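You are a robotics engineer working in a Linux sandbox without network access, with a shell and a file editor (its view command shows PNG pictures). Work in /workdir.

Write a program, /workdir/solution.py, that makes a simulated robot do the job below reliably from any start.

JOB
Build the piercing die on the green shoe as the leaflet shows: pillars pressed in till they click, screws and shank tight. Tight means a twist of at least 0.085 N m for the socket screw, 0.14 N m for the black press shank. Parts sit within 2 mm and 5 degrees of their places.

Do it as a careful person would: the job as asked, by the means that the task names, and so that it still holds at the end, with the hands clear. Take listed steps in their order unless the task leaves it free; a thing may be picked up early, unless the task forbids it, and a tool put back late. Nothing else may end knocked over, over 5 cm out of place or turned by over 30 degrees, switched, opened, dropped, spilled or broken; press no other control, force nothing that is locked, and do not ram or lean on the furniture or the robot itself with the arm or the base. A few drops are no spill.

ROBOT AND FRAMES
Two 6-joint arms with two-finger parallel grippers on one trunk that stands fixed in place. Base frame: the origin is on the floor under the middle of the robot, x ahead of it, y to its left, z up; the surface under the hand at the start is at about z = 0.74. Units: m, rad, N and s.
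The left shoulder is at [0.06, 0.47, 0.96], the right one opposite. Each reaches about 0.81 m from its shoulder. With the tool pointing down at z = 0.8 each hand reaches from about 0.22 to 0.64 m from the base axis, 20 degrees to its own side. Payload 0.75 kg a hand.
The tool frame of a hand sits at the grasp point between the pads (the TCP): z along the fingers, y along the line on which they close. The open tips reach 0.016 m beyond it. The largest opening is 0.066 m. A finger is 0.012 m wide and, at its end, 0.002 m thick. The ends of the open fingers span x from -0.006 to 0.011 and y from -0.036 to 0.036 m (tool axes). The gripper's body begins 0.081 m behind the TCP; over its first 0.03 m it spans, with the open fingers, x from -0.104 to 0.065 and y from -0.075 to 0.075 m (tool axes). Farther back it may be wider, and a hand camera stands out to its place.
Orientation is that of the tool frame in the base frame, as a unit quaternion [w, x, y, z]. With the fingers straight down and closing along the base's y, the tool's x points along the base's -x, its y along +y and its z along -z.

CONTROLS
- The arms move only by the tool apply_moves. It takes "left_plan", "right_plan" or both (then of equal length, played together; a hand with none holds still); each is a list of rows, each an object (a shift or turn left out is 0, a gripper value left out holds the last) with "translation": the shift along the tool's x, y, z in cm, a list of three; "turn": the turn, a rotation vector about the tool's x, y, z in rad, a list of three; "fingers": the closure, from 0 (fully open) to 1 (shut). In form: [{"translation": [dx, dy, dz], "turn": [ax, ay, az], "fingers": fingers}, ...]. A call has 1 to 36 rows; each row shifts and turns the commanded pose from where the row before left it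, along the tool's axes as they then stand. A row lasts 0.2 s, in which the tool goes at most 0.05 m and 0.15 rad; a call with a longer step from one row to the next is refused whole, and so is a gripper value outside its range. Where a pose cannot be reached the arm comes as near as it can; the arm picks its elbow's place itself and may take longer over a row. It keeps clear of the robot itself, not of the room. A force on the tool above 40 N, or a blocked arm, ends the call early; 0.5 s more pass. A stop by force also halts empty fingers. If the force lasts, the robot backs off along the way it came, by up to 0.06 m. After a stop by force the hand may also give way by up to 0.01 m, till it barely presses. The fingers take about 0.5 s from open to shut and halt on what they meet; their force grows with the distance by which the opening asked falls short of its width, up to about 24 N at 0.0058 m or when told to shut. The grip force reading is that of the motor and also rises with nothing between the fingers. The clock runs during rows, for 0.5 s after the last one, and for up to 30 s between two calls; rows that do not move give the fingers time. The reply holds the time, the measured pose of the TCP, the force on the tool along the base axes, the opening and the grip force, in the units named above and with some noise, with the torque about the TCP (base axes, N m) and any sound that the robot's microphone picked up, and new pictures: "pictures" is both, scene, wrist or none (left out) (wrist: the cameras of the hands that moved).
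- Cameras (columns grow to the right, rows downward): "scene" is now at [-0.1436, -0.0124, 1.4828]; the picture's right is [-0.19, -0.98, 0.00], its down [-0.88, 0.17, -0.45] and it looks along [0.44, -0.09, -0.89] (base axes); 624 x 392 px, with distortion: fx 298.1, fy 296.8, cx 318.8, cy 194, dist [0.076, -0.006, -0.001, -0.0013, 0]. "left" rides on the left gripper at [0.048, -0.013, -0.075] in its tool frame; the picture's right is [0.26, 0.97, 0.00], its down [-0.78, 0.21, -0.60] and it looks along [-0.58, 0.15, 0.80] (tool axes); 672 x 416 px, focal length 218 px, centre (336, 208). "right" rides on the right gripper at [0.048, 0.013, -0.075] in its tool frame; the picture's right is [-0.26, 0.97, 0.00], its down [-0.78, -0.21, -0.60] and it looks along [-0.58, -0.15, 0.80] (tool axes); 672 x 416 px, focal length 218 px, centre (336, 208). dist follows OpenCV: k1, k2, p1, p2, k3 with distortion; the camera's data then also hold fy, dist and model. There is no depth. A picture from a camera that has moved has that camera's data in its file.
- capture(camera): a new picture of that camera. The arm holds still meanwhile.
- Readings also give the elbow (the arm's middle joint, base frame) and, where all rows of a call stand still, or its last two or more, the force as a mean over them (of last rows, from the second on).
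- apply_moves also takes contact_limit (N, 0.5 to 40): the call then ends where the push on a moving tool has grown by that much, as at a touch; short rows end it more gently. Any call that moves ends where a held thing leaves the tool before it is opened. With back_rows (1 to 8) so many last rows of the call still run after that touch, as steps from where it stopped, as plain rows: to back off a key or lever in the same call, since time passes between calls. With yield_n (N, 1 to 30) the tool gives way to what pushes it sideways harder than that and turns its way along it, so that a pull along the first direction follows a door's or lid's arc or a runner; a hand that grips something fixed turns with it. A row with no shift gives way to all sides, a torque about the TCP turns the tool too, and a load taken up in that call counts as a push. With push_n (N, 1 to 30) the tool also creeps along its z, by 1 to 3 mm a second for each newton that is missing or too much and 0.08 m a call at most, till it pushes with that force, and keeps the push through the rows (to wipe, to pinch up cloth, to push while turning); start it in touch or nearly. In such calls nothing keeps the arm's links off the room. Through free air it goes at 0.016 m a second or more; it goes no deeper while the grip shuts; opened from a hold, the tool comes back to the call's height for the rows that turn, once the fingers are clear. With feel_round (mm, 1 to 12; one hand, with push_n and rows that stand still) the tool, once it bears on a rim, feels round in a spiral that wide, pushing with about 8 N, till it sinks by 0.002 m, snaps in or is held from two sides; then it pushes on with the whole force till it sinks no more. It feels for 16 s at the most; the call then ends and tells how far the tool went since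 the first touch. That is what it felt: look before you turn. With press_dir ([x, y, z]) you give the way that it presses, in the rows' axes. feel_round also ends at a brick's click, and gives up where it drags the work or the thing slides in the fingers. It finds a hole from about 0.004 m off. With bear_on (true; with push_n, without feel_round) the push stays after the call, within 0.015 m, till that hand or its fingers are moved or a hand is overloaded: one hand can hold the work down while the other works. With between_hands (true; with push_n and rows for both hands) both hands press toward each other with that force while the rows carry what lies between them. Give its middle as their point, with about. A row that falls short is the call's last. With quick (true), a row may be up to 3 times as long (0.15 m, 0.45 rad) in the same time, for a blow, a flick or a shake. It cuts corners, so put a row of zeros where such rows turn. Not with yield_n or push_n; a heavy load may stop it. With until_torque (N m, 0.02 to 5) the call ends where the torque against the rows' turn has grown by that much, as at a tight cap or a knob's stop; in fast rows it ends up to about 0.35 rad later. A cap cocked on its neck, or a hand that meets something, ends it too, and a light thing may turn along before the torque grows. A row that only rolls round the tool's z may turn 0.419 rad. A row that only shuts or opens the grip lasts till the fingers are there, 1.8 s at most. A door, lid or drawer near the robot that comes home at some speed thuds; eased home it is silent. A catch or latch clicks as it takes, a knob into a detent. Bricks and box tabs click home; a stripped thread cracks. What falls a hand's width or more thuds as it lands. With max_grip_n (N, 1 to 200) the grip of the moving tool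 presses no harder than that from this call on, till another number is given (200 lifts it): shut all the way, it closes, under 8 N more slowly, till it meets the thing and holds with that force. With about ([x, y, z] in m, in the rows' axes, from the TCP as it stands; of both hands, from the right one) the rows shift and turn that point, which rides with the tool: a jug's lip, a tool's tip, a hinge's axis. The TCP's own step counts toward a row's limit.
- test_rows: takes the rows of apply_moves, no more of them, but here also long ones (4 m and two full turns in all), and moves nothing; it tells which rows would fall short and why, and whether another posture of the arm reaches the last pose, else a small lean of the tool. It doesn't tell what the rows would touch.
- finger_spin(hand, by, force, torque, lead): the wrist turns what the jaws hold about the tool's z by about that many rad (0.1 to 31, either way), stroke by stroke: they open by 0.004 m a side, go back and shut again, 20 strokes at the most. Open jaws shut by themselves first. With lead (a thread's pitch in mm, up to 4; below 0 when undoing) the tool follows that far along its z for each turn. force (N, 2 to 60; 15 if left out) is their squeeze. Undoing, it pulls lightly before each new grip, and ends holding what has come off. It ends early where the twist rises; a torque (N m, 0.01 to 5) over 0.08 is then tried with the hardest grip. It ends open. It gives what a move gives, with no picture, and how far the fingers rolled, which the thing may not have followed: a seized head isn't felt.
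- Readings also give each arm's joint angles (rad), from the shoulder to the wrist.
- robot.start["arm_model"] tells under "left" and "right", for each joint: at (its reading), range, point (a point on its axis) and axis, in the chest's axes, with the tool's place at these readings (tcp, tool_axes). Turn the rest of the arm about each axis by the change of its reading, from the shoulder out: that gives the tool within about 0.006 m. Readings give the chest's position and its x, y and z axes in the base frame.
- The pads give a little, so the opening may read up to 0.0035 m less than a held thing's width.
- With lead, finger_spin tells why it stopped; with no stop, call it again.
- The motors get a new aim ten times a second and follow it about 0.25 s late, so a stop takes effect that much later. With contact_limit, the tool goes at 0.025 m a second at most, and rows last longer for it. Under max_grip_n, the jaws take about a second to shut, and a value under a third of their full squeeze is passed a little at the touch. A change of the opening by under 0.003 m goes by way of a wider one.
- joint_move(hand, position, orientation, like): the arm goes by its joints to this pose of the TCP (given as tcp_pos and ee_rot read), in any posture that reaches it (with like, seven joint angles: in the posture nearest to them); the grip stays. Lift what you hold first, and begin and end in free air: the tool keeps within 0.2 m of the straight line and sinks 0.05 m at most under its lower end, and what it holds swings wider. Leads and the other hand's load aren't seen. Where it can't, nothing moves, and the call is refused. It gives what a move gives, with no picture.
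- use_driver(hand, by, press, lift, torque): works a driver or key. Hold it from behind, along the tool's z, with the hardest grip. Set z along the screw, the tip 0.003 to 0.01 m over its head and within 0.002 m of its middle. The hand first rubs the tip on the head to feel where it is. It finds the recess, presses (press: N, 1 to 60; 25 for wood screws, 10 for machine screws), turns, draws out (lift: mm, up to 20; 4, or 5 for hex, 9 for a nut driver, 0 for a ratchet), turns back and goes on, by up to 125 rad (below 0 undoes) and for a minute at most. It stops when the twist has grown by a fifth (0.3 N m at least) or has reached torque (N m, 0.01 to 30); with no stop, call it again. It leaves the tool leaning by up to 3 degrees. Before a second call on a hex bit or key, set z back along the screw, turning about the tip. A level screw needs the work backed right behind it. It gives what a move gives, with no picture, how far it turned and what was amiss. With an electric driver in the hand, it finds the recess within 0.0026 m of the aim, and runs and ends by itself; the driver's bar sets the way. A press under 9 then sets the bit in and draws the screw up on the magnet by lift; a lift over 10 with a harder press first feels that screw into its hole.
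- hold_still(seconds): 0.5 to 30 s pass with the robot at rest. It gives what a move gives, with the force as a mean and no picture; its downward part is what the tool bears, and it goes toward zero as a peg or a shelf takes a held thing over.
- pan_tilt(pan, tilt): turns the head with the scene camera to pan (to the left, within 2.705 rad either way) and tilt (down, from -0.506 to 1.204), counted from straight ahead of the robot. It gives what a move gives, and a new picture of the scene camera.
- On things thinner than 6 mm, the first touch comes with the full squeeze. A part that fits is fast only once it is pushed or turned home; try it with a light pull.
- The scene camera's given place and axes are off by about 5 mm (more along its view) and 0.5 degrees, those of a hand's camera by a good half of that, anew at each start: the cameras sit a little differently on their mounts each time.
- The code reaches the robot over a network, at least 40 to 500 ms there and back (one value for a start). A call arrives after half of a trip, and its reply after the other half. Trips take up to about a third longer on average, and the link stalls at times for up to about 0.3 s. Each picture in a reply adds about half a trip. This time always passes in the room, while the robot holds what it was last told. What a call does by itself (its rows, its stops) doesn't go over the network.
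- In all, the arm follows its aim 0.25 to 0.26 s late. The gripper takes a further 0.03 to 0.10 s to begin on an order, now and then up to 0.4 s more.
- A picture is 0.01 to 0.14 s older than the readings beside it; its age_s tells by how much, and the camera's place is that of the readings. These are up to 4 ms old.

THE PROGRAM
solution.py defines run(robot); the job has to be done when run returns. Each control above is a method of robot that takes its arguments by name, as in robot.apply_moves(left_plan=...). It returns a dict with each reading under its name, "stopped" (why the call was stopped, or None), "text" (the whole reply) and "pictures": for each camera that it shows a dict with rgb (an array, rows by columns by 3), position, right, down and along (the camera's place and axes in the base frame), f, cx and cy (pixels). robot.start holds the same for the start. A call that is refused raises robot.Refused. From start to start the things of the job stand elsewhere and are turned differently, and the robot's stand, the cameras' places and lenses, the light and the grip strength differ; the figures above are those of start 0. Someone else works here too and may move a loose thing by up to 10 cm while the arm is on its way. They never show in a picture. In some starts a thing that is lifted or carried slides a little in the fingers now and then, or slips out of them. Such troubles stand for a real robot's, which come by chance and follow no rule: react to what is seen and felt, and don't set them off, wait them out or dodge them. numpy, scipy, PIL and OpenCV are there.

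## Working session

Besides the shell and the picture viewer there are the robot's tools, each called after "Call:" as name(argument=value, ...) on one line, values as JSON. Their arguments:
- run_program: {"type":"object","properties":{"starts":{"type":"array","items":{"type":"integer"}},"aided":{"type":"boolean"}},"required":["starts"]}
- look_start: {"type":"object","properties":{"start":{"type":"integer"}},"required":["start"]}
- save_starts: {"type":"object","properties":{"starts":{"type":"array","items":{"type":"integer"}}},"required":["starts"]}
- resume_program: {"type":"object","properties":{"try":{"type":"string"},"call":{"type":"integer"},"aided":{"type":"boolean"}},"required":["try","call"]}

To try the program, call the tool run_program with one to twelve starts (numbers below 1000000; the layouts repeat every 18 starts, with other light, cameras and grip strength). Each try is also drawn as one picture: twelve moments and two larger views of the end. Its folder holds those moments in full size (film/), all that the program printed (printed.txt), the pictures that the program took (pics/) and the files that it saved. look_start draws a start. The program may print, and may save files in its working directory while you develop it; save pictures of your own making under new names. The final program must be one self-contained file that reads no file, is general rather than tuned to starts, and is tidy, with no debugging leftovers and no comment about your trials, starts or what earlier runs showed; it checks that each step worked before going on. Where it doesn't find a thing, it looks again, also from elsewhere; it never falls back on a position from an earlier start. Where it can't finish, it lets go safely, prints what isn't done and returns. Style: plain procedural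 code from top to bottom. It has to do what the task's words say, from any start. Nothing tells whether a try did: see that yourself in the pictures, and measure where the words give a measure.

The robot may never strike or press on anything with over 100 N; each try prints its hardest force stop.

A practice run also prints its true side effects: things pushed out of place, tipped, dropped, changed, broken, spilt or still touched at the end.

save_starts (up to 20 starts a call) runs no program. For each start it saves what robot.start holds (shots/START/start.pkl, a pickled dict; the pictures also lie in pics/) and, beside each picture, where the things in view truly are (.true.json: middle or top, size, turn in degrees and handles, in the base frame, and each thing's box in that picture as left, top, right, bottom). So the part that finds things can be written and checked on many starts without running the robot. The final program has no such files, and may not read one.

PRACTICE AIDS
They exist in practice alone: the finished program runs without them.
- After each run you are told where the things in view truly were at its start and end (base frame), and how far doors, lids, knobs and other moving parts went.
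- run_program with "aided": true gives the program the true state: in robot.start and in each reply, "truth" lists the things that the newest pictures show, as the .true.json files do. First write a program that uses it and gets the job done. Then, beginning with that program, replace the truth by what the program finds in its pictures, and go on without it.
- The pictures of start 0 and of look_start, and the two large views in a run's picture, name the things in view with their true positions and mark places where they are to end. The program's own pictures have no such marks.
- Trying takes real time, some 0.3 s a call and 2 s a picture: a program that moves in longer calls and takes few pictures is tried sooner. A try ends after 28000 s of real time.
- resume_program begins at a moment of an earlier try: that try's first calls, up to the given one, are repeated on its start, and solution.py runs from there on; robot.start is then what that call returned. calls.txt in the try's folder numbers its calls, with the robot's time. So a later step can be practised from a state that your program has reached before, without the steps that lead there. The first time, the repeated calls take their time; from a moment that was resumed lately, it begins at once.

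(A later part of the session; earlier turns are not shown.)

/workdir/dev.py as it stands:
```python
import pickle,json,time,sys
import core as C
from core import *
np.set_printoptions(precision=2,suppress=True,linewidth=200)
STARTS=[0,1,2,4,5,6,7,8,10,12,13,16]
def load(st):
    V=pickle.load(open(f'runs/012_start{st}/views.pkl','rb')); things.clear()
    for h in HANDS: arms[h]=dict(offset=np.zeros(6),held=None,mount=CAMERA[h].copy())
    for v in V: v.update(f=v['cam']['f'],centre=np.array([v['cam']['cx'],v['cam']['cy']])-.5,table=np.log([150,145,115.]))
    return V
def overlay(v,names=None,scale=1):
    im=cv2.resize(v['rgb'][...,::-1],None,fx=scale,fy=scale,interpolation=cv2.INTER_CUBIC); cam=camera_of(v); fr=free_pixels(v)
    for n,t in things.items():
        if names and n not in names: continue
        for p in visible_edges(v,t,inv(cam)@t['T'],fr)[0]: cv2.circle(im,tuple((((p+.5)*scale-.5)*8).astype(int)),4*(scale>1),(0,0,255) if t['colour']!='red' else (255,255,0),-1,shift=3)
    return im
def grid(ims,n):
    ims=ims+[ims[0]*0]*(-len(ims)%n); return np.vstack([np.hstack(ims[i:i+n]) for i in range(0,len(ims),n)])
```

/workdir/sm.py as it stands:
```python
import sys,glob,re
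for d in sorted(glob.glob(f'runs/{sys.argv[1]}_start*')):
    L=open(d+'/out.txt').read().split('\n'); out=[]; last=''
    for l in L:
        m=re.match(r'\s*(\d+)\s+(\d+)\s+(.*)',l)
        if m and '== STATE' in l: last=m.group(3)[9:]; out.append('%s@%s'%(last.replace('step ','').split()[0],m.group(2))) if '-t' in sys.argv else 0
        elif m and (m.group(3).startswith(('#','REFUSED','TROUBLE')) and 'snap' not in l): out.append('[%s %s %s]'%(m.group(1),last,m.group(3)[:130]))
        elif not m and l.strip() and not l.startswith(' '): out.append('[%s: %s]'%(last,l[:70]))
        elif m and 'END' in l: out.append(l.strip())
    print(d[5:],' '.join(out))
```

Call:
run_program(starts=[127,141,142,144,145,148,149,155,159,160,161,163], aided=true)

```text
start 127: the program ran to its end; ended at 1873 s after 820 calls; force stops 0; side effects: none; picture: runs/041_start127/film.png
truly, at the start (base frame, m): bright die plate middle [0.311, 0.238, 0.765], turned -71.0 degrees; black stripper plate middle [0.406, 0.271, 0.765], turned -71.0 degrees; red die spring middle [0.612, 0.039, 0.763], turned 58.0 degrees; red die spring middle [0.319, 0.11, 0.763], turned 152.0 degrees; piercing punch middle [0.569, 0.27, 0.777], turned -75.0 degrees; piercing punch middle [0.578, 0.236, 0.777], turned -75.0 degrees; piercing punch middle [0.587, 0.201, 0.777], turned -75.0 degrees; piercing punch middle [0.597, 0.166, 0.777], turned -75.0 degrees; grey punch plate middle [0.316, -0.304, 0.765], turned -78.0 degrees; blue pressure plate middle [0.404, -0.285, 0.765], turned -78.0 degrees; guide pillar middle [0.543, 0.367, 0.819], turned -75.0 degrees; socket screw middle [0.328, -0.07, 0.757], turned -177.0 degrees; guide pillar middle [0.557, 0.314, 0.819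], turned -75.0 degrees; socket screw middle [0.47, 0.152, 0.757], turned 99.0 degrees; black press shank middle [0.298, -0.16, 0.765], turned -83.0 degrees; plate rest middle [0.359, 0.254, 0.75], turned -71.0 degrees
truly, at the end (base frame, m): bright die plate middle [0.477, 0.007, 0.767], turned -94.0 degrees; black stripper plate middle [0.477, 0.007, 0.778], turned -94.0 degrees; red die spring middle [0.471, -0.075, 0.789], turned 79.0 degrees; red die spring middle [0.483, 0.089, 0.789], turned 147.0 degrees; piercing punch middle [0.479, 0.024, 0.805], turned -108.0 degrees; piercing punch middle [0.476, -0.009, 0.805], turned -110.0 degrees; piercing punch middle [0.481, 0.056, 0.805], turned -138.0 degrees; grey punch plate middle [0.477, 0.007, 0.817], turned 86.0 degrees; blue pressure plate middle [0.477, 0.007, 0.837], turned -94.0 degrees; guide pillar middle [0.471, -0.076, 0.8], turned -94.0 degrees; guide pillar middle [0.484, 0.09, 0.8], turned -109.0 degrees; socket screw middle [0.503, 0.062, 0.772], turned 45.0 degrees; black press shank middle [0.477, 0.007, 0.858], turned -138.0 degrees; plate rest middle [0.36, -0.295, 0.75], turned -78.0 degrees; plate rest middle [0.359, 0.254, 0.75], turned -71.0 degrees; orange hex key middle [0.603, -0.315, 0.809], turned -76.0 degrees

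start 141: the program ran to its end; ended at 1495 s after 662 calls; force stops 0; side effects: none; picture: runs/041_start141/film.png
truly, at the start (base frame, m): bright die plate middle [0.33, 0.194, 0.765], turned -83.0 degrees; black stripper plate middle [0.429, 0.206, 0.765], turned -83.0 degrees; red die spring middle [0.283, -0.171, 0.763], turned -148.0 degrees; red die spring middle [0.578, -0.087, 0.763], turned -169.0 degrees; piercing punch middle [0.537, 0.255, 0.777], turned -105.0 degrees; piercing punch middle [0.528, 0.221, 0.777], turned -105.0 degrees; grey punch plate middle [0.291, -0.357, 0.765], turned -71.0 degrees; blue pressure plate middle [0.376, -0.328, 0.765], turned -71.0 degrees; guide pillar middle [0.563, 0.352, 0.819], turned -105.0 degrees; guide pillar middle [0.549, 0.299, 0.819], turned -105.0 degrees; socket screw middle [0.6, -0.166, 0.757], turned 79.0 degrees; black press shank middle [0.556, -0.43, 0.765], turned -47.0 degrees; green die shoe middle [0.449, -0.05, 0.762], turned -90.0 degrees; steel wire length middle [0.356, 0.855, 0.766], turned -90.0 degrees; wire rest middle [0.356, 0.855, 0.753], turned -90.0 degrees; plate rest middle [0.333, -0.342, 0.75], turned -71.0 degrees
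truly, at the end (base frame, m): bright die plate middle [0.428, -0.029, 0.767], turned -89.0 degrees; black stripper plate middle [0.428, -0.029, 0.778], turned -89.0 degrees; red die spring middle [0.429, -0.111, 0.789], turned -143.0 degrees; red die spring middle [0.427, 0.054, 0.789], turned -156.0 degrees; piercing punch middle [0.427, 0.02, 0.805], turned -168.0 degrees; piercing punch middle [0.428, -0.013, 0.805], turned -135.0 degrees; piercing punch middle [0.428, -0.045, 0.805], turned -134.0 degrees; piercing punch middle [0.429, -0.078, 0.805], turned -127.0 degrees; grey punch plate middle [0.428, -0.029, 0.817], turned -89.0 degrees; blue pressure plate middle [0.428, -0.029, 0.837], turned -89.0 degrees; guide pillar middle [0.429, -0.112, 0.8], turned -94.0 degrees; socket screw middle [0.408, -0.086, 0.772], turned -100.0 degrees; guide pillar middle [0.427, 0.054, 0.8], turned -136.0 degrees; black press shank middle [0.428, -0.029, 0.858], turned -158.0 degrees; orange hex key middle [0.516, -0.425, 0.809], turned -94.0 degrees; plate rest middle [0.333, -0.342, 0.75], turned -71.0 degrees

start 142: the program ran to its end; ended at 2166 s after 865 calls; force stops 0; side effects: none; picture: runs/041_start142/film.png
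truly, at the start (base frame, m): bright die plate middle [0.383, 0.251, 0.765], turned -112.0 degrees; black stripper plate middle [0.476, 0.213, 0.765], turned -112.0 degrees; red die spring middle [0.652, -0.018, 0.763], turned -121.0 degrees; red die spring middle [0.429, 0.013, 0.763], turned 99.0 degrees; piercing punch middle [0.6, 0.312, 0.777], turned -102.0 degrees; piercing punch middle [0.593, 0.277, 0.777], turned -102.0 degrees; piercing punch middle [0.585, 0.242, 0.777], turned -102.0 degrees; piercing punch middle [0.577, 0.207, 0.777], turned -102.0 degrees; grey punch plate middle [0.429, -0.264, 0.765], turned -99.0 degrees; blue pressure plate middle [0.517, -0.279, 0.765], turned -99.0 degrees; guide pillar middle [0.622, 0.41, 0.819], turned -102.0 degrees; socket screw middle [0.344, -0.133, 0.757], turned -105.0 degrees; guide pillar middle [0.61, 0.356, 0.819], turned -102.0 degrees; socket screw middle [0.381, -0.011, 0.757], turned -138.0 degrees; black press shank middle [0.323, -0.191, 0.765], turned -126.0 degrees; green die shoe middle [0.549, 0.0, 0.762], turned -90.0 degrees
truly, at the end (base frame, m): bright die plate middle [0.525, 0.008, 0.767], turned -92.0 degrees; black stripper plate middle [0.525, 0.008, 0.778], turned -92.0 degrees; red die spring middle [0.522, -0.074, 0.789], turned -1.0 degrees; red die spring middle [0.527, 0.091, 0.789], turned 169.0 degrees; piercing punch middle [0.525, 0.025, 0.805], turned -142.0 degrees; piercing punch middle [0.526, 0.057, 0.805], turned -174.0 degrees; piercing punch middle [0.524, -0.009, 0.805], turned -138.0 degrees; piercing punch middle [0.523, -0.041, 0.805], turned -142.0 degrees; grey punch plate middle [0.525, 0.008, 0.817], turned -92.0 degrees; blue pressure plate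 middle [0.525, 0.008, 0.837], turned -92.0 degrees; guide pillar middle [0.528, 0.091, 0.8], turned -154.0 degrees; guide pillar middle [0.523, -0.075, 0.8], turned 177.0 degrees; socket screw middle [0.548, 0.065, 0.772], turned -139.0 degrees; black press shank middle [0.525, 0.008, 0.858], turned -69.0 degrees; plate rest middle [0.473, -0.271, 0.75], turned -99.0 degrees; plate rest middle [0.43, 0.232, 0.75], turned -112.0 degrees

start 144: the program ran to its end; ended at 1509 s after 668 calls; force stops 0; side effects: none; picture: runs/041_start144/film.png
truly, at the start (base frame, m): bright die plate middle [0.31, 0.206, 0.765], turned -78.0 degrees; black stripper plate middle [0.408, 0.226, 0.765], turned -78.0 degrees; red die spring middle [0.262, 0.067, 0.763], turned 1.0 degrees; red die spring middle [0.317, -0.069, 0.763], turned 70.0 degrees; piercing punch middle [0.526, 0.295, 0.777], turned -108.0 degrees; piercing punch middle [0.515, 0.26, 0.777], turned -108.0 degrees; piercing punch middle [0.504, 0.226, 0.777], turned -108.0 degrees; piercing punch middle [0.493, 0.192, 0.777], turned -108.0 degrees; grey punch plate middle [0.261, -0.299, 0.765], turned -79.0 degrees; blue pressure plate middle [0.349, -0.282, 0.765], turned -79.0 degrees; guide pillar middle [0.557, 0.39, 0.819], turned -108.0 degrees; socket screw middle [0.489, -0.151, 0.757], turned 145.0 degrees; guide pillar middle [0.54, 0.337, 0.819], turned -108.0 degrees; socket screw middle [0.517, 0.127, 0.757], turned 128.0 degrees; black press shank middle [0.553, -0.076, 0.765], turned 129.0 degrees; plate rest middle [0.359, 0.216, 0.75], turned -78.0 degrees
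truly, at the end (base frame, m): bright die plate middle [0.427, 0.004, 0.767], turned -95.0 degrees; black stripper plate middle [0.427, 0.004, 0.778], turned -95.0 degrees; red die spring middle [0.434, 0.086, 0.789], turned 1.0 degrees; red die spring middle [0.42, -0.078, 0.789], turned 71.0 degrees; piercing punch middle [0.431, 0.053, 0.805], turned -161.0 degrees; piercing punch middle [0.428, 0.021, 0.805], turned -142.0 degrees; piercing punch middle [0.425, -0.012, 0.805], turned -140.0 degrees; grey punch plate middle [0.427, 0.004, 0.817], turned -95.0 degrees; blue pressure plate middle [0.427, 0.004, 0.837], turned -95.0 degrees; guide pillar middle [0.434, 0.087, 0.8], turned -154.0 degrees; socket screw middle [0.401, -0.051, 0.772], turned 134.0 degrees; guide pillar middle [0.42, -0.079, 0.8], turned 173.0 degrees; socket screw middle [0.453, 0.059, 0.772], turned 91.0 degrees; black press shank middle [0.427, 0.004, 0.858], turned 147.0 degrees; orange hex key middle [0.446, -0.389, 0.809], turned -100.0 degrees; plate rest middle [0.305, -0.291, 0.75], turned -79.0 degrees

start 145: the program ran to its end; ended at 491 s after 116 calls; force stops 0; side effects: none; picture: runs/041_start145/film.png
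truly, at the start (base frame, m): bright die plate middle [0.311, 0.238, 0.765], turned -71.0 degrees; black stripper plate middle [0.406, 0.271, 0.765], turned -71.0 degrees; red die spring middle [0.612, 0.039, 0.763], turned 58.0 degrees; red die spring middle [0.318, 0.11, 0.763], turned 152.0 degrees; piercing punch middle [0.569, 0.271, 0.777], turned -75.0 degrees; piercing punch middle [0.587, 0.201, 0.777], turned -75.0 degrees; piercing punch middle [0.597, 0.166, 0.777], turned -75.0 degrees; grey punch plate middle [0.316, -0.304, 0.765], turned -78.0 degrees; blue pressure plate middle [0.404, -0.285, 0.765], turned -78.0 degrees; guide pillar middle [0.543, 0.367, 0.819], turned -75.0 degrees; socket screw middle [0.328, -0.07, 0.757], turned -177.0 degrees; guide pillar middle [0.557, 0.314, 0.819], turned -75.0 degrees; socket screw middle [0.47, 0.152, 0.757], turned 99.0 degrees; black press shank middle [0.298, -0.16, 0.765], turned -83.0 degrees; plate rest middle [0.358, 0.254, 0.75], turned -71.0 degrees; drilled block middle [0.569, 0.271, 0.76], turned -75.0 degrees
truly, at the end (base frame, m): bright die plate middle [0.311, 0.238, 0.765], turned -71.0 degrees; black stripper plate middle [0.406, 0.271, 0.765], turned -71.0 degrees; red die spring middle [0.612, 0.039, 0.763], turned 58.0 degrees; red die spring middle [0.318, 0.11, 0.763], turned 152.0 degrees; piercing punch middle [0.569, 0.271, 0.777], turned -75.0 degrees; piercing punch middle [0.597, 0.166, 0.777], turned -75.0 degrees; grey punch plate middle [0.316, -0.304, 0.765], turned -78.0 degrees; blue pressure plate middle [0.404, -0.285, 0.765], turned -78.0 degrees; guide pillar middle [0.543, 0.367, 0.819], turned -75.0 degrees; socket screw middle [0.328, -0.07, 0.757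], turned -177.0 degrees; guide pillar middle [0.557, 0.314, 0.819], turned -75.0 degrees; socket screw middle [0.47, 0.152, 0.757], turned 99.0 degrees; black press shank middle [0.298, -0.16, 0.765], turned -83.0 degrees; plate rest middle [0.36, -0.295, 0.75], turned -78.0 degrees; plate rest middle [0.358, 0.254, 0.75], turned -71.0 degrees; orange hex key middle [0.603, -0.315, 0.809], turned -76.0 degrees

start 148: the program ran to its end; ended at 1465 s after 703 calls; force stops 0; side effects: none; picture: runs/041_start148/film.png
truly, at the start (base frame, m): bright die plate middle [0.38, 0.147, 0.765], turned -75.0 degrees; black stripper plate middle [0.476, 0.173, 0.765], turned -75.0 degrees; red die spring middle [0.378, -0.079, 0.763], turned -77.0 degrees; red die spring middle [0.39, -0.245, 0.763], turned -40.0 degrees; piercing punch middle [0.602, 0.167, 0.777], turned -90.0 degrees; piercing punch middle [0.602, 0.131, 0.777], turned -90.0 degrees; piercing punch middle [0.602, 0.095, 0.777], turned -90.0 degrees; piercing punch middle [0.602, 0.059, 0.777], turned -90.0 degrees; grey punch plate middle [0.35, -0.383, 0.765], turned -92.0 degrees; blue pressure plate middle [0.44, -0.386, 0.765], turned -92.0 degrees; guide pillar middle [0.601, 0.267, 0.819], turned -90.0 degrees; socket screw middle [0.319, -0.254, 0.757], turned 70.0 degrees; guide pillar middle [0.601, 0.212, 0.819], turned -90.0 degrees; socket screw middle [0.505, -0.324, 0.757], turned 81.0 degrees; black press shank middle [0.514, -0.432, 0.765], turned -96.0 degrees; orange hex key middle [0.564, -0.44, 0.809], turned -90.0 degrees
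truly, at the end (base frame, m): bright die plate middle [0.476, -0.07, 0.767], turned 91.0 degrees; black stripper plate middle [0.476, -0.07, 0.778], turned -89.0 degrees; red die spring middle [0.477, -0.153, 0.789], turned -85.0 degrees; red die spring middle [0.473, 0.012, 0.789], turned -66.0 degrees; piercing punch middle [0.476, -0.119, 0.805], turned -124.0 degrees; piercing punch middle [0.476, -0.087, 0.805], turned -119.0 degrees; piercing punch middle [0.475, -0.054, 0.805], turned -122.0 degrees; piercing punch middle [0.474, -0.021, 0.805], turned -13.0 degrees; grey punch plate middle [0.475, -0.07, 0.817], turned -89.0 degrees; blue pressure plate middle [0.475, -0.071, 0.837], turned -89.0 degrees; guide pillar middle [0.473, 0.013, 0.8], turned -128.0 degrees; socket screw middle [0.456, -0.128, 0.772], turned 52.0 degrees; guide pillar middle [0.477, -0.153, 0.8], turned 171.0 degrees; black press shank middle [0.475, -0.071, 0.858], turned -45.0 degrees; plate rest middle [0.395, -0.384, 0.75], turned -92.0 degrees; orange hex key middle [0.564, -0.44, 0.809], turned -90.0 degrees

start 149: the program ran to its end; ended at 1815 s after 792 calls; force stops 1, the hardest at 40 N; side effects: none; picture: runs/041_start149/film.png
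truly, at the start (base frame, m): bright die plate middle [0.368, 0.226, 0.765], turned -117.0 degrees; black stripper plate middle [0.457, 0.181, 0.765], turned -117.0 degrees; red die spring middle [0.317, -0.245, 0.763], turned 165.0 degrees; red die spring middle [0.402, -0.109, 0.763], turned -48.0 degrees; piercing punch middle [0.605, 0.261, 0.777], turned -62.0 degrees; piercing punch middle [0.622, 0.229, 0.777], turned -62.0 degrees; piercing punch middle [0.639, 0.197, 0.777], turned -62.0 degrees; piercing punch middle [0.656, 0.165, 0.777], turned -62.0 degrees; grey punch plate middle [0.404, -0.266, 0.765], turned -103.0 degrees; blue pressure plate middle [0.491, -0.287, 0.765], turned -103.0 degrees; guide pillar middle [0.559, 0.349, 0.819], turned -62.0 degrees; guide pillar middle [0.584, 0.301, 0.819], turned -62.0 degrees; socket screw middle [0.684, -0.156, 0.757], turned 168.0 degrees; black press shank middle [0.701, -0.324, 0.765], turned -41.0 degrees; plate rest middle [0.413, 0.204, 0.75], turned -117.0 degrees; drilled block middle [0.605, 0.261, 0.76], turned -62.0 degrees
truly, at the end (base frame, m): bright die plate middle [0.527, -0.02, 0.767], turned -94.0 degrees; black stripper plate middle [0.527, -0.021, 0.778], turned -94.0 degrees; red die spring middle [0.521, -0.103, 0.789], turned 173.0 degrees; red die spring middle [0.532, 0.062, 0.789], turned 50.0 degrees; piercing punch middle [0.525, -0.037, 0.805], turned -102.0 degrees; piercing punch middle [0.528, -0.004, 0.805], turned -97.0 degrees; piercing punch middle [0.53, 0.028, 0.805], turned -16.0 degrees; grey punch plate middle [0.527, -0.021, 0.817], turned -94.0 degrees; blue pressure plate middle [0.527, -0.02, 0.837], turned -94.0 degrees; guide pillar middle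 [0.532, 0.062, 0.8], turned -109.0 degrees; socket screw middle [0.552, 0.035, 0.772], turned 30.0 degrees; guide pillar middle [0.522, -0.103, 0.8], turned -176.0 degrees; black press shank middle [0.527, -0.02, 0.858], turned 10.0 degrees; plate rest middle [0.447, -0.276, 0.75], turned -103.0 degrees; orange hex key middle [0.614, -0.39, 0.809], turned -90.0 degrees; plate rest middle [0.413, 0.204, 0.75], turned -117.0 degrees

start 155: the program ran to its end; ended at 1516 s after 686 calls; force stops 0; side effects: none; picture: runs/041_start155/film.png
truly, at the start (base frame, m): bright die plate middle [0.309, 0.183, 0.765], turned -71.0 degrees; black stripper plate middle [0.404, 0.216, 0.765], turned -71.0 degrees; red die spring middle [0.544, -0.05, 0.763], turned -177.0 degrees; red die spring middle [0.59, -0.105, 0.763], turned 155.0 degrees; piercing punch middle [0.518, 0.222, 0.777], turned -84.0 degrees; piercing punch middle [0.521, 0.187, 0.777], turned -84.0 degrees; piercing punch middle [0.525, 0.151, 0.777], turned -84.0 degrees; piercing punch middle [0.528, 0.115, 0.777], turned -84.0 degrees; grey punch plate middle [0.278, -0.342, 0.765], turned -88.0 degrees; blue pressure plate middle [0.368, -0.34, 0.765], turned -88.0 degrees; guide pillar middle [0.508, 0.322, 0.819], turned -84.0 degrees; socket screw middle [0.45, -0.422, 0.757], turned -32.0 degrees; guide pillar middle [0.513, 0.267, 0.819], turned -84.0 degrees; socket screw middle [0.537, -0.123, 0.757], turned -104.0 degrees; black press shank middle [0.223, -0.294, 0.765], turned 59.0 degrees; plate rest middle [0.356, 0.2, 0.75], turned -71.0 degrees
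truly, at the end (base frame, m): bright die plate middle [0.427, -0.032, 0.767], turned -91.0 degrees; black stripper plate middle [0.427, -0.032, 0.778], turned -91.0 degrees; red die spring middle [0.429, 0.05, 0.789], turned -146.0 degrees; red die spring middle [0.425, -0.115, 0.789], turned 95.0 degrees; piercing punch middle [0.427, 0.016, 0.805], turned -148.0 degrees; piercing punch middle [0.427, -0.016, 0.805], turned -112.0 degrees; piercing punch middle [0.426, -0.049, 0.805], turned -113.0 degrees; piercing punch middle [0.426, -0.081, 0.805], turned -104.0 degrees; grey punch plate middle [0.427, -0.032, 0.817], turned -91.0 degrees; blue pressure plate middle [0.427, -0.033, 0.837], turned -91.0 degrees; guide pillar middle [0.429, 0.051, 0.8], turned -121.0 degrees; socket screw middle [0.405, -0.089, 0.772], turned -57.0 degrees; guide pillar middle [0.425, -0.115, 0.8], turned 172.0 degrees; socket screw middle [0.449, 0.024, 0.772], turned -113.0 degrees; black press shank middle [0.427, -0.033, 0.858], turned 0.0 degrees; orange hex key middle [0.477, -0.357, 0.809], turned -119.0 degrees

start 159: the program ran to its end; ended at 1783 s after 835 calls; force stops 0; side effects: none; picture: runs/041_start159/film.png
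truly, at the start (base frame, m): bright die plate middle [0.33, 0.194, 0.765], turned -83.0 degrees; black stripper plate middle [0.429, 0.206, 0.765], turned -83.0 degrees; red die spring middle [0.283, -0.171, 0.763], turned -148.0 degrees; red die spring middle [0.578, -0.087, 0.763], turned -169.0 degrees; piercing punch middle [0.537, 0.255, 0.777], turned -105.0 degrees; piercing punch middle [0.528, 0.221, 0.777], turned -105.0 degrees; piercing punch middle [0.519, 0.186, 0.777], turned -105.0 degrees; piercing punch middle [0.51, 0.151, 0.777], turned -105.0 degrees; grey punch plate middle [0.291, -0.357, 0.765], turned -71.0 degrees; blue pressure plate middle [0.376, -0.328, 0.765], turned -71.0 degrees; guide pillar middle [0.563, 0.352, 0.819], turned -105.0 degrees; guide pillar middle [0.549, 0.299, 0.819], turned -105.0 degrees; socket screw middle [0.6, -0.166, 0.757], turned 79.0 degrees; black press shank middle [0.556, -0.43, 0.765], turned -47.0 degrees; green die shoe middle [0.449, -0.05, 0.762], turned -90.0 degrees; plate rest middle [0.379, 0.2, 0.75], turned -83.0 degrees
truly, at the end (base frame, m): bright die plate middle [0.426, -0.029, 0.767], turned -88.0 degrees; black stripper plate middle [0.426, -0.029, 0.778], turned -88.0 degrees; red die spring middle [0.429, -0.112, 0.789], turned -144.0 degrees; red die spring middle [0.422, 0.053, 0.789], turned -121.0 degrees; piercing punch middle [0.423, 0.02, 0.805], turned -165.0 degrees; piercing punch middle [0.425, -0.013, 0.805], turned -132.0 degrees; piercing punch middle [0.426, -0.046, 0.805], turned -133.0 degrees; piercing punch middle [0.427, -0.078, 0.805], turned -68.0 degrees; grey punch plate middle [0.425, -0.029, 0.817], turned -88.0 degrees; blue pressure plate middle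 [0.425, -0.029, 0.837], turned -88.0 degrees; guide pillar middle [0.429, -0.112, 0.8], turned -94.0 degrees; socket screw middle [0.407, -0.087, 0.772], turned -90.0 degrees; guide pillar middle [0.422, 0.054, 0.8], turned -133.0 degrees; black press shank middle [0.425, -0.029, 0.858], turned -150.0 degrees; orange hex key middle [0.516, -0.425, 0.809], turned -94.0 degrees; plate rest middle [0.333, -0.342, 0.75], turned -71.0 degrees

start 160: the program ran to its end; ended at 1491 s after 570 calls; force stops 0; side effects: pd shoe was pushed out of place; picture: runs/041_start160/film.png
truly, at the start (base frame, m): bright die plate middle [0.383, 0.251, 0.765], turned -112.0 degrees; black stripper plate middle [0.476, 0.213, 0.765], turned -112.0 degrees; red die spring middle [0.652, -0.018, 0.763], turned -121.0 degrees; red die spring middle [0.429, 0.013, 0.763], turned 99.0 degrees; piercing punch middle [0.6, 0.312, 0.777], turned -102.0 degrees; piercing punch middle [0.593, 0.277, 0.777], turned -102.0 degrees; piercing punch middle [0.585, 0.242, 0.777], turned -102.0 degrees; piercing punch middle [0.577, 0.207, 0.777], turned -102.0 degrees; grey punch plate middle [0.429, -0.264, 0.765], turned -99.0 degrees; blue pressure plate middle [0.517, -0.279, 0.765], turned -99.0 degrees; guide pillar middle [0.622, 0.41, 0.819], turned -102.0 degrees; socket screw middle [0.344, -0.133, 0.757], turned -105.0 degrees; guide pillar middle [0.61, 0.356, 0.819], turned -102.0 degrees; socket screw middle [0.381, -0.011, 0.757], turned -138.0 degrees; black press shank middle [0.323, -0.191, 0.765], turned -126.0 degrees; green die shoe middle [0.549, 0.0, 0.762], turned -90.0 degrees
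truly, at the end (base frame, m): bright die plate middle [0.356, -0.002, 0.767], turned -91.0 degrees; black stripper plate middle [0.355, -0.002, 0.778], turned -91.0 degrees; red die spring middle [0.665, -0.045, 0.753], turned -158.0 degrees; red die spring middle [0.357, 0.081, 0.789], turned 171.0 degrees; piercing punch middle [0.592, 0.277, 0.777], turned -102.0 degrees; piercing punch middle [0.585, 0.242, 0.777], turned -102.0 degrees; piercing punch middle [0.577, 0.207, 0.777], turned -102.0 degrees; grey punch plate middle [0.429, -0.264, 0.765], turned -99.0 degrees; blue pressure plate middle [0.517, -0.279, 0.765], turned -99.0 degrees; guide pillar middle [0.357, 0.081, 0.8], turned -152.0 degrees; guide pillar middle [0.354, -0.085, 0.8], turned 175.0 degrees; black press shank middle [0.323, -0.191, 0.765], turned -126.0 degrees; green die shoe middle [0.356, -0.002, 0.762], turned -91.0 degrees; leaflet middle [0.82, -0.123, 0.873], turned -95.0 degrees; plate rest middle [0.473, -0.271, 0.75], turned -99.0 degrees; drilled block middle [0.642, -0.293, 0.771], turned -101.0 degrees

start 161: the program ran to its end; ended at 1322 s after 488 calls; force stops 0; side effects: pd shoe was pushed out of place; picture: runs/041_start161/film.png
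truly, at the start (base frame, m): bright die plate middle [0.279, 0.141, 0.765], turned -68.0 degrees; black stripper plate middle [0.372, 0.179, 0.765], turned -68.0 degrees; red die spring middle [0.233, -0.309, 0.763], turned -171.0 degrees; red die spring middle [0.542, 0.034, 0.763], turned -15.0 degrees; piercing punch middle [0.503, 0.199, 0.777], turned -104.0 degrees; piercing punch middle [0.494, 0.164, 0.777], turned -104.0 degrees; piercing punch middle [0.485, 0.129, 0.777], turned -104.0 degrees; piercing punch middle [0.476, 0.094, 0.777], turned -104.0 degrees; grey punch plate middle [0.322, -0.285, 0.765], turned -93.0 degrees; blue pressure plate middle [0.412, -0.29, 0.765], turned -93.0 degrees; guide pillar middle [0.527, 0.296, 0.819], turned -104.0 degrees; socket screw middle [0.61, -0.087, 0.757], turned 164.0 degrees; guide pillar middle [0.514, 0.243, 0.819], turned -104.0 degrees; socket screw middle [0.252, -0.185, 0.757], turned 62.0 degrees; black press shank middle [0.562, -0.257, 0.765], turned -136.0 degrees; plate rest middle [0.326, 0.16, 0.75], turned -68.0 degrees
truly, at the end (base frame, m): bright die plate middle [0.351, -0.027, 0.767], turned 87.0 degrees; black stripper plate middle [0.351, -0.027, 0.778], turned -93.0 degrees; red die spring middle [0.233, -0.309, 0.763], turned -171.0 degrees; red die spring middle [0.542, 0.034, 0.763], turned -15.0 degrees; piercing punch middle [0.503, 0.199, 0.777], turned -104.0 degrees; piercing punch middle [0.494, 0.164, 0.777], turned -104.0 degrees; piercing punch middle [0.485, 0.129, 0.777], turned -104.0 degrees; piercing punch middle [0.476, 0.094, 0.777], turned -104.0 degrees; grey punch plate middle [0.322, -0.285, 0.765], turned -93.0 degrees; blue pressure plate middle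 [0.412, -0.29, 0.765], turned -93.0 degrees; guide pillar middle [0.527, 0.296, 0.819], turned -104.0 degrees; socket screw middle [0.327, -0.082, 0.772], turned -128.0 degrees; guide pillar middle [0.514, 0.243, 0.819], turned -104.0 degrees; socket screw middle [0.374, 0.029, 0.772], turned 167.0 degrees; black press shank middle [0.562, -0.257, 0.765], turned -136.0 degrees; green die shoe middle [0.35, -0.027, 0.762], turned -93.0 degrees

start 163: the program ran to its end; ended at 471 s after 116 calls; force stops 0; side effects: none; picture: runs/041_start163/film.png
truly, at the start (base frame, m): bright die plate middle [0.311, 0.238, 0.765], turned -71.0 degrees; black stripper plate middle [0.406, 0.271, 0.765], turned -71.0 degrees; red die spring middle [0.612, 0.039, 0.763], turned 58.0 degrees; red die spring middle [0.318, 0.11, 0.763], turned 152.0 degrees; piercing punch middle [0.569, 0.271, 0.777], turned -75.0 degrees; piercing punch middle [0.578, 0.236, 0.777], turned -75.0 degrees; piercing punch middle [0.587, 0.201, 0.777], turned -75.0 degrees; piercing punch middle [0.597, 0.166, 0.777], turned -75.0 degrees; grey punch plate middle [0.316, -0.304, 0.765], turned -78.0 degrees; blue pressure plate middle [0.404, -0.285, 0.765], turned -78.0 degrees; guide pillar middle [0.543, 0.367, 0.819], turned -75.0 degrees; socket screw middle [0.328, -0.07, 0.757], turned -177.0 degrees; guide pillar middle [0.557, 0.314, 0.819], turned -75.0 degrees; socket screw middle [0.47, 0.152, 0.757], turned 99.0 degrees; black press shank middle [0.298, -0.16, 0.765], turned -83.0 degrees; green die shoe middle [0.499, 0.0, 0.762], turned -90.0 degrees
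truly, at the end (base frame, m): bright die plate middle [0.311, 0.238, 0.765], turned -71.0 degrees; black stripper plate middle [0.406, 0.271, 0.765], turned -71.0 degrees; red die spring middle [0.612, 0.039, 0.763], turned 58.0 degrees; red die spring middle [0.318, 0.11, 0.763], turned 152.0 degrees; piercing punch middle [0.569, 0.271, 0.777], turned -75.0 degrees; piercing punch middle [0.578, 0.236, 0.777], turned -75.0 degrees; piercing punch middle [0.597, 0.166, 0.777], turned -75.0 degrees; grey punch plate middle [0.316, -0.304, 0.765], turned -78.0 degrees; blue pressure plate middle [0.404, -0.285, 0.765], turned -78.0 degrees; guide pillar middle [0.543, 0.367, 0.819], turned -75.0 degrees; socket screw middle [0.328, -0.07, 0.757], turned -177.0 degrees; guide pillar middle [0.557, 0.314, 0.819], turned -75.0 degrees; socket screw middle [0.47, 0.152, 0.757], turned 99.0 degrees; black press shank middle [0.298, -0.16, 0.765], turned -83.0 degrees; plate rest middle [0.36, -0.295, 0.75], turned -78.0 degrees; plate rest middle [0.358, 0.254, 0.75], turned -71.0 degrees
```

```bash
cd /workdir; python sm.py 041; for s in 145 163; do echo == $s; cut -c1-200 runs/041_start$s/out.txt | tail -70; done
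```

```text
041_start127 [228 step 2 screw # apply_moves stopped in row 1 (left hand): the held thing left the tool; the commanded pose is now the measured one []] [step 3 screw: screw 1 does not go in] [step 3 screw: screw 1 is not seen where it was put] [end: The die is built.] 820 1873  END cpu 76
041_start141 [end: The die is built.] 662 1494  END cpu 64
041_start142 [step 7 spring: spring 2 did not come between the fingers] [end: The die is built.] 865 2166  END cpu 76
041_start144 [end: The die is built.] 668 1509  END cpu 66
041_start145 [: the leaflet was not seen] [: the leaflet was not seen] [: the leaflet was not seen] [: the leaflet was not seen] [: Stopped: not everything was found. Not done: die plate, stripper, scre] 116  490  END cpu 5
041_start148 [end: The die is built.] 703 1465  END cpu 60
041_start149 [88 step 0 die plate # apply_moves stopped in row 18 (left hand): the held thing left the tool; the commanded pose is now the measured one []] [step 0 die plate: die plate slipped out of the fingers] [140 step 0 die plate # apply_moves stopped in row 5 (left hand): the force on the tool passed its limit at 40 N (the readings are from after the  []] [step 12 punch: punch 4 did not come between the fingers] [end: The die is built.] 792 1815  END cpu 80
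041_start155 [step 9 punch: punch 4 did not come between the fingers] [end: The die is built.] 686 1516  END cpu 63
041_start159 [step 9 punch: punch 4 does not go in] [end: The die is built.] 835 1783  END cpu 69
041_start160 [446 step 7 spring # apply_moves stopped in row 10 (right hand): the held thing left the tool; the commanded pose is now the measured one []] [step 7 spring: spring 2 slipped out of the fingers] [step 7 spring: not seen: spring 2] [step 7 spring: not seen: spring 2] [step 7 spring: Traceback (most recent call last):] [step 7 spring: SystemExit: lost for good] 570 1491  END cpu 90
041_start161 [step 3 screw: screw 1 does not get tight] [step 3 screw: not seen: screw 1] [step 3 screw: not seen: screw 1] [step 3 screw: Traceback (most recent call last):] [step 3 screw: SystemExit: lost for good] 488 1322  END cpu 93
041_start163 [: the leaflet was not seen] [: the leaflet was not seen] [: the leaflet was not seen] [: the leaflet was not seen] [: Stopped: not everything was found. Not done: die plate, stripper, scre] 116  471  END cpu 5
== 145
   2    4  survey 0
the leaflet was not seen
  30  125  survey 1
the leaflet was not seen
  58  243  survey 2
the leaflet was not seen
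  88  370  survey 3
the leaflet was not seen
Stopped: not everything was found. Not done: die plate, stripper, screw, screw, pillar, pillar, spring, spring, punch plate, punch, punch, punch, punch, blue plate, shank.
 116  490  == STATE end
 116  490  let_go
 116  490  END cpu 5
== 163
   2    4  survey 0
the leaflet was not seen
  30  120  survey 1
the leaflet was not seen
  58  233  survey 2
the leaflet was not seen
  88  356  survey 3
the leaflet was not seen
Stopped: not everything was found. Not done: die plate, stripper, screw, screw, pillar, pillar, spring, spring, punch plate, punch, punch, punch, punch, blue plate, shank.
 116  471  == STATE end
 116  471  let_go
 116  471  END cpu 5
```

```bash
cd /workdir && cat src/d_see.py; cat t52.py; ls runs/041_start145/views | head -40
```

```text
# ---------------------------------------------------------------- seeing

CAMERA = {"left": pose((0.048, -0.013, -0.075), np.array([-31.13, -23.96, 72.4]) * DEG),
          "right": pose((0.048, 0.013, -0.075), np.array([-25.67, -33.38, 100.8]) * DEG)}
FINGER = np.array([(-5, 0, 16), (3, 8, 14), (8, 0, 16), (11, 33, -26), (8, 4, -23), (-30, 7, -53), (20, 14, -42),
                   (7, 42, -19), (6, 9, -41), (25, 31, -44), (29, 10, -70), (22, 25, -71), (-28, 31, -72)]) * MM
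random = np.random.default_rng(0)


def camera_of(view):
    arm = arms[view["hand"]]
    return forward(view["hand"], view["q"] + arm["offset"])[0] @ arm["mount"]


def project(view, points):
    """Pixels of points given in the camera's frame."""
    return points[..., :2] / np.maximum(points[..., 2:], 1e-3) * view["f"] + view["centre"]


def free_pixels(view, margin=2):
    """Where the picture is not covered by the hand's own fingers."""
    free = np.ones(view["rgb"].shape[:2], np.uint8)
    for side in (-1, 1):
        finger = (FINGER + [0, view["opening"] / 2, 0]) * [1, side, 1]
        corners = project(view, carry(inv(arms[view["hand"]]["mount"]), finger)).clip(-3000, 3000)
        for piece in (corners[:6], corners[4:]):
            cv2.fillConvexPoly(free, cv2.convexHull(piece.round().astype(np.int32)), 0)
    free[370:] = 0
    return cv2.erode(free, np.ones((2 * margin + 1,) * 2, np.uint8))


def ground_points(view, pixels, height):
    """Where the rays through pixels meet a level plane."""
    T = camera_of(view)
    rays = np.c_[(pixels - view["centre"]) / view["f"], np.ones(len(pixels))] @ T[:3, :3].T
    return T[:2, 3] + rays[:, :2] * (height - T[2, 3]) / np.minimum(rays[:, 2:], -1e-3)


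def colour_map(view, colour):
    """How much each pixel has a colour (0 to 1), judged against the table in the same picture."""
    light = np.log(cv2.GaussianBlur(view["rgb"], (0, 0), 0.7).astype(np.float32) + 6)
    rows, columns = np.nonzero(free_pixels(view)[::8, ::8])
    x, y = ground_points(view, np.c_[columns, rows] * 8.0, TABLE).T
    table = light[::8, ::8][rows, columns][(x > 0.2) & (x < 0.7) & (abs(y) < 0.48)]
    table = table[(abs(table[:, 0] - table[:, 1]) < 0.25) & (table[:, 1] - table[:, 2] > 0.08)]
    if len(table) > 50:
        view["table"] = np.median(table, axis=0)
    red, green, blue = cv2.split(light - view["table"].astype(np.float32))
    warm, cool = red - green, blue - green

    def above(value, limit, width):
        return np.clip((value - limit) / width + 0.5, 0, 1)

    if colour == "green":
        return above(-warm, 0.3, 0.2) * above(-cool, -0.42, 0.1)
    if colour == "blue":
        return above(cool, 0.55, 0.2)
    if colour == "red":
        return above(warm, 0.55, 0.2) * above(cool, -0.05, 0.15)
    if colour == "orange":
        return above(warm, 0.45, 0.2) * above(-cool, 0.2, 0.15)
    if colour == "wood":
        return above(warm, 0.13, 0.1) * above(-warm, -0.5, 0.1)
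    if colour == "white":
        return above(green, 0.2, 0.15) * above(cool, 0.08, 0.08)
    if colour == "dark":
        black = above(-green, 1.25, 0.5)      # black takes on the tint of what stands near it
        return above(-green, 0.25, 0.3) * above(cool, 0.08 - 0.2 * black, 0.1) * above(-abs(warm), -0.22, 0.1)
    if colour == "table":
        return above(-abs(cool), -0.1, 0.06) * above(-abs(warm), -0.11, 0.06)
    return above(cool, 0.11, 0.1) * above(-abs(warm), -0.17, 0.08)


def hides(thing, points, eye):
    """Which points a thing hides from the eye; both are given in the thing's frame."""
    rays = eye - points
    rays[abs(rays) < 1e-9] = 1e-9
    start = 1.2 * MM / np.linalg.norm(rays, axis=1)
    if "sections" not in thing:
        high = thing["size"] * [0.5, 0.5, 1] - 0.05 * MM
        a, b = (np.r_[-high[:2], 0.05 * MM] - points) / rays, (high - points) / rays
        return np.maximum(np.minimum(a, b).max(1), start) < np.minimum(np.maximum(a, b).min(1), 1)
    nearest = -(points[:, :2] * rays[:, :2]).sum(1) / (rays[:, :2] ** 2).sum(1)
    hidden = np.zeros(len(points), bool)
    for radius, low, high in thing["sections"]:
        a, b = (low - points[:, 2]) / rays[:, 2], (high - points[:, 2]) / rays[:, 2]
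        first, last = np.maximum(np.minimum(a, b), start), np.minimum(np.maximum(a, b), 1)
        spot = points[:, :2] + np.clip(nearest, first, last)[:, None] * rays[:, :2]
        hidden |= (first < last) & (np.hypot(*spot.T) < radius - 0.05 * MM)
    return hidden


def outline(thing, eye, spacing):
    """Points on the edges that a thing shows to the eye, with the edges' directions."""
    def line(a, b):
        length = np.linalg.norm(np.subtract(b, a))
        count = int(length / spacing) + 1
        along = np.subtract(b, a) / length
        return a + np.outer((np.arange(count) + 0.5) * length / count, along), np.tile(along, (count, 1))

    def ring(x, y, z, radius):
        count = max(10, int(8 * radius / spacing))
        angle = np.arange(count) * 2 * np.pi / count
        c, s = np.cos(angle), np.sin(angle)
        return np.c_[x + radius * c, y + radius * s, z + 0 * c], np.c_[-s, c, 0 * c]

    members = thing.get("members", [dict(thing, seat=np.eye(4))])
    if "members" in thing:
        edges = []
        for member in members:
            points, directions = outline(member, carry(inv(member["seat"]), eye), spacing)
            edges.append((carry(member["seat"], points), directions @ member["seat"][:3, :3].T))
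    elif "sections" in thing:
        edges = []
        for radius, low, high in thing["sections"]:
            edges += [ring(0, 0, z, radius) for z in (low, high)]
            spread = np.arccos(min(1, radius / (np.hypot(*eye[:2]) + 1e-9)))
            for angle in np.arctan2(eye[1], eye[0]) + np.array([-spread, spread]):
                x, y = radius * np.cos(angle), radius * np.sin(angle)
                edges.append(line((x, y, low), (x, y, high)))
    else:
        x, y, top = thing["size"] * [0.5, 0.5, 1]
        corners = [(-x, -y), (x, -y), (x, y), (-x, y)]
        edges = [line((*corners[k - 1], z), (*corners[k], z)) for k in range(4) for z in (0, top)]
        edges += [ring(hx, hy, top, radius) for hx, hy, radius in thing["holes"]]
    points, directions = np.vstack([e[0] for e in edges]), np.vstack([e[1] for e in edges])
    for member in members:
        back = inv(member["seat"])
        shown = ~hides(member, carry(back, points), carry(back, eye))
        points, directions = points[shown], directions[shown]
    return points, directions


def visible_edges(view, thing, T, free):
    """A thing's edge pixels if it stood at T (camera frame), their normals, and how they shift with its pose."""
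    eye = inv(T)[:3, 3]
    points, directions = outline(thing, eye, 3 * np.linalg.norm(eye) / view["f"])
    seen = carry(T, points)
    pixels = project(view, seen)
    keep = (seen[:, 2] > 0.02) & (pixels > 3).all(1) & (pixels < np.array(free.shape[::-1]) - 4).all(1)
    keep[keep] = free[tuple(pixels[keep, ::-1].round().astype(int).T)] > 0
    camera = camera_of(view)
    for other in things.values():
        if keep.any() and not any(other is member for member in thing.get("members", [thing])):
            back = inv(other["T"]) @ camera
            keep[keep] = ~hides(other, carry(back, seen[keep]), back[:3, 3])
    points, directions, seen, pixels = points[keep], directions[keep], seen[keep], pixels[keep]
    shift = np.zeros((len(points), 2, 3))
    shift[:, 0, 0] = shift[:, 1, 1] = 1
    shift[:, :, 2] = -seen[:, :2] / seen[:, 2:]
    shift = (shift * view["f"] / seen[:, 2:, None]) @ T[:3, :3]
    along = np.einsum("nij,nj->ni", shift, directions)
    normals = along[:, ::-1] * [1, -1] / (np.linalg.norm(along, axis=1, keepdims=True) + 1e-9)
    return pixels, normals, np.concatenate([shift, np.cross(points[:, None], shift)], axis=2)


def gradients(view):
    smooth = cv2.GaussianBlur(np.sqrt(view["rgb"].astype(np.float32) / 255 + 0.02), (0, 0), 0.7)
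    return cv2.Sobel(smooth, cv2.CV_32F, 1, 0) / 8, cv2.Sobel(smooth, cv2.CV_32F, 0, 1) / 8


def search_edges(slopes, free, pixels, normals, shift, spread):
    """The pose step, within its likely spread, that lays the most edge points on edges running their way."""
    steps = random.multivariate_normal(np.zeros(6), 1.5 * spread, 1200, method="eigh")
    flat = shift.reshape(-1, 6).T
    margin = abs(steps[:100] @ flat).max() + 8
    low = np.maximum(pixels.min(0) - margin, 0).astype(int)
    window = np.s_[low[1]:int(pixels[:, 1].max() + margin), low[0]:int(pixels[:, 0].max() + margin)]
    gx, gy = slopes[0][window], slopes[1][window]
    xx, yy, xy = ((a * b) @ np.ones(3, np.float32) for a, b in ((gx, gx), (gy, gy), (gx, gy)))
    maps = []
    for angle in np.arange(8) * np.pi / 8:
        c, s = float(np.cos(angle)), float(np.sin(angle))
        across = c * c * xx + s * s * yy + 2 * c * s * xy
        maps.append(across / (4 * (xx + yy) - 3 * across + 0.012 ** 2) * free[window])
    facing = np.round(np.arctan2(normals[:, 1], normals[:, 0]) * 8 / np.pi).astype(int) % 8
    stiffness, sway = np.linalg.inv(spread), flat @ flat.T / len(pixels)
    for blur, scatters in ((7, (4, 2.5)), (3, (2, 1.2)), (1, (0.8, 0.5))):
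        if blur > margin - 6:
            continue
        disc = cv2.getStructuringElement(cv2.MORPH_ELLIPSE, (blur, blur))
        wide = np.array([cv2.GaussianBlur(cv2.dilate(m, disc), (0, 0), 0.3 + 0.35 * blur) for m in maps])
        for scatter in scatters:
            at = np.rint(pixels - low + (steps @ flat).reshape(len(steps), -1, 2)).astype(np.int32)
            score = wide[facing, at[..., 1].clip(0, wide.shape[1] - 1), at[..., 0].clip(0, wide.shape[2] - 1)].mean(1)
            best = steps[np.argsort(0.004 * ((steps @ stiffness) * steps).sum(1) - score)[:25]]
            near = np.linalg.inv(stiffness + 4 * sway / scatter ** 2)
            noise = random.multivariate_normal(np.zeros(6), near, 400, method="eigh")
            steps = np.vstack([best, np.repeat(best, 16, 0) + noise])
    return steps[0]


def nearest_edges(slopes, pixels, normals, reach):
    """How far along its normal each point is from an edge, and how strong that edge is."""
    offsets = np.arange(-reach, reach + 0.01, 0.5)
    profile = 0
    for aside in (-1, 0, 1):
        at = (pixels + aside * normals[:, ::-1] * [-1, 1])[:, None] + offsets[:, None] * normals[:, None]
        for axis in (0, 1):
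            slope = cv2.remap(slopes[axis], at.astype(np.float32), None, cv2.INTER_CUBIC)
            profile = profile + slope * normals[:, None, axis:axis + 1]
    profile = np.linalg.norm(profile, axis=2) / 3
    middle, nearness = profile[:, 1:-1], np.exp(-1.4 * (offsets[1:-1] / reach) ** 2)
    peaks = (middle >= profile[:, :-2]) * (middle > profile[:, 2:]) * np.sqrt(middle) * nearness
    index, rows = peaks.argmax(1) + 1, np.arange(len(pixels))
    before, peak, after = (profile[rows, index + k] for k in (-1, 0, 1))
    fine = np.clip(0.25 * (before - after) / np.minimum(before - 2 * peak + after, -1e-9), -0.5, 0.5)
    return offsets[index] + fine, peak * (peaks.max(1) > 0)


def fit(view, thing, spread, guess=None):
    """Lay a thing's edges on a picture. spread is the covariance of its pose, in its own frame.

    Returns its pose, the share of its edges that were found, their number and the information gained."""
    camera, free = camera_of(view), free_pixels(view)
    guess = thing["T"] if guess is None else guess
    start, step = inv(camera) @ guess, np.zeros(6)
    nothing = dict(T=guess, score=0.0, count=0)
    pixels, normals, shift = visible_edges(view, thing, start, free)
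    if len(pixels) < 12:
        return nothing
    slopes, stiffness = gradients(view), np.linalg.inv(spread)
    if np.einsum("nij,jk,nik->n", shift, spread, shift).mean() > 1.2 ** 2:
        thin = slice(None, None, len(pixels) // 200 + 1)
        step = search_edges(slopes, free, pixels[thin], normals[thin], shift[thin], spread)
    for reach, scale in ((4, 1.5), (3, 1.0), (2.5, 0.6), (2.5, 0.5)):
        pixels, normals, shift = visible_edges(view, thing, start @ nudge(step), free)
        if len(pixels) < 12:
            return nothing
        offsets, strength = nearest_edges(slopes, pixels, normals, reach)
        A, change = np.einsum("ni,nij->nj", normals, shift), np.zeros(6)
        for _ in range(4):
            weight = strength ** 2 / (strength ** 2 + 0.012 ** 2) / (1 + ((offsets - A @ change) / scale) ** 2) ** 2
            information = A.T @ (weight[:, None] * A)
            change = np.linalg.solve(information + stiffness, A.T @ (weight * offsets) - stiffness @ step)
        step = twist(nudge(step) @ nudge(change))
    found = strength ** 2 / (strength ** 2 + 0.008 ** 2) / (1 + (offsets - A @ change) ** 4)
    return dict(T=guess @ nudge(step), score=found.mean(), count=len(pixels), information=information)


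def spread_of(shift, height, tilt, yaw, T=np.eye(4)):
    """A pose covariance in the frame T, from deviations on the table in mm and degrees."""
    R = np.kron(np.eye(2), T[:3, :3])
    return R.T @ np.diag(np.array([shift * MM, shift * MM, height * MM, tilt * DEG, tilt * DEG, yaw * DEG]) ** 2) @ R


def locate(views, thing, T, spread, count=3):
    """Fit a thing in the views that show most of it. Returns its pose and the share of its edges found."""
    shown = [len(visible_edges(view, thing, inv(camera_of(view)) @ T, free_pixels(view))[0]) for view in views]
    scores = []
    for index in np.argsort(shown)[::-1][:count]:
        result = fit(views[index], thing, spread, T)
        if result["count"]:
            scores.append(result["score"])
        if result["score"] > 0.45:
            T = result["T"]
            spread = np.linalg.inv(np.linalg.inv(spread) + 0.3 * result["information"]) + spread_of(0.5, 0.3, 0.1, 0.1)
    return T, np.mean(scores) if scores else 0.0


"""offline mapping on the first survey of a logged run"""
import glob,sys
from dev import *
def survey_views(run,first=0):
    ns=sorted(int(p.split('/')[-1][:-4]) for p in glob.glob(f'runs/{run}/views/*.pkl'))[24*first:24*first+24]; V=[]
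    for n in ns:
        v,a,t=pickle.load(open(f'runs/{run}/views/{n}.pkl','rb')); v['rgb']=cv2.imdecode(v['rgb'],1); V.append(v)
    return V
def fresh():
    things.clear(); add_thing("base", pose((-0.006, 0, TABLE)))
    for h in HANDS: arms[h]=dict(offset=np.zeros(6),held=None,mount=CAMERA[h].copy())
def verbose():
    oc=C.candidates
    def cand(views,kind,way,floor):
        r=oc(views,kind,way,floor)
        if 'sections' in KINDS[kind]: print('  ',kind,way,[(np.round(T[:2,3]*1e3).tolist(),round(float(s),2)) for T,s in r])
        return r
    C.candidates=cand
if __name__=='__main__':
    verbose()
    for run in sys.argv[1:]:
        V=survey_views(run); fresh(); print(run)
        try:
            for st in (map_shoe, map_table, map_plates, map_rack, map_block, map_small_parts): st(V)
        except Trouble as e: print(e)
        r=table_top['rim'][:,0]; print('   rim',r.min(0),r.max(0),'leaflet',things['leaflet']['T'][:2,3],'margins',{n:round(cv2.pointPolygonTest(table_top['rim'],tuple(map(float,things[n]['T'][:2,3])),True),3) for n in things if kind_of(n) in('screw','shank','spring')})
10.pkl
100.pkl
103.pkl
104.pkl
105.pkl
106.pkl
107.pkl
108.pkl
109.pkl
11.pkl
110.pkl
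111.pkl
112.pkl
113.pkl
114.pkl
12.pkl
13.pkl
14.pkl
17.pkl
18.pkl
19.pkl
20.pkl
21.pkl
22.pkl
23.pkl
24.pkl
25.pkl
26.pkl
27.pkl
28.pkl
3.pkl
31.pkl
32.pkl
33.pkl
34.pkl
35.pkl
36.pkl
37.pkl
38.pkl
39.pkl
```

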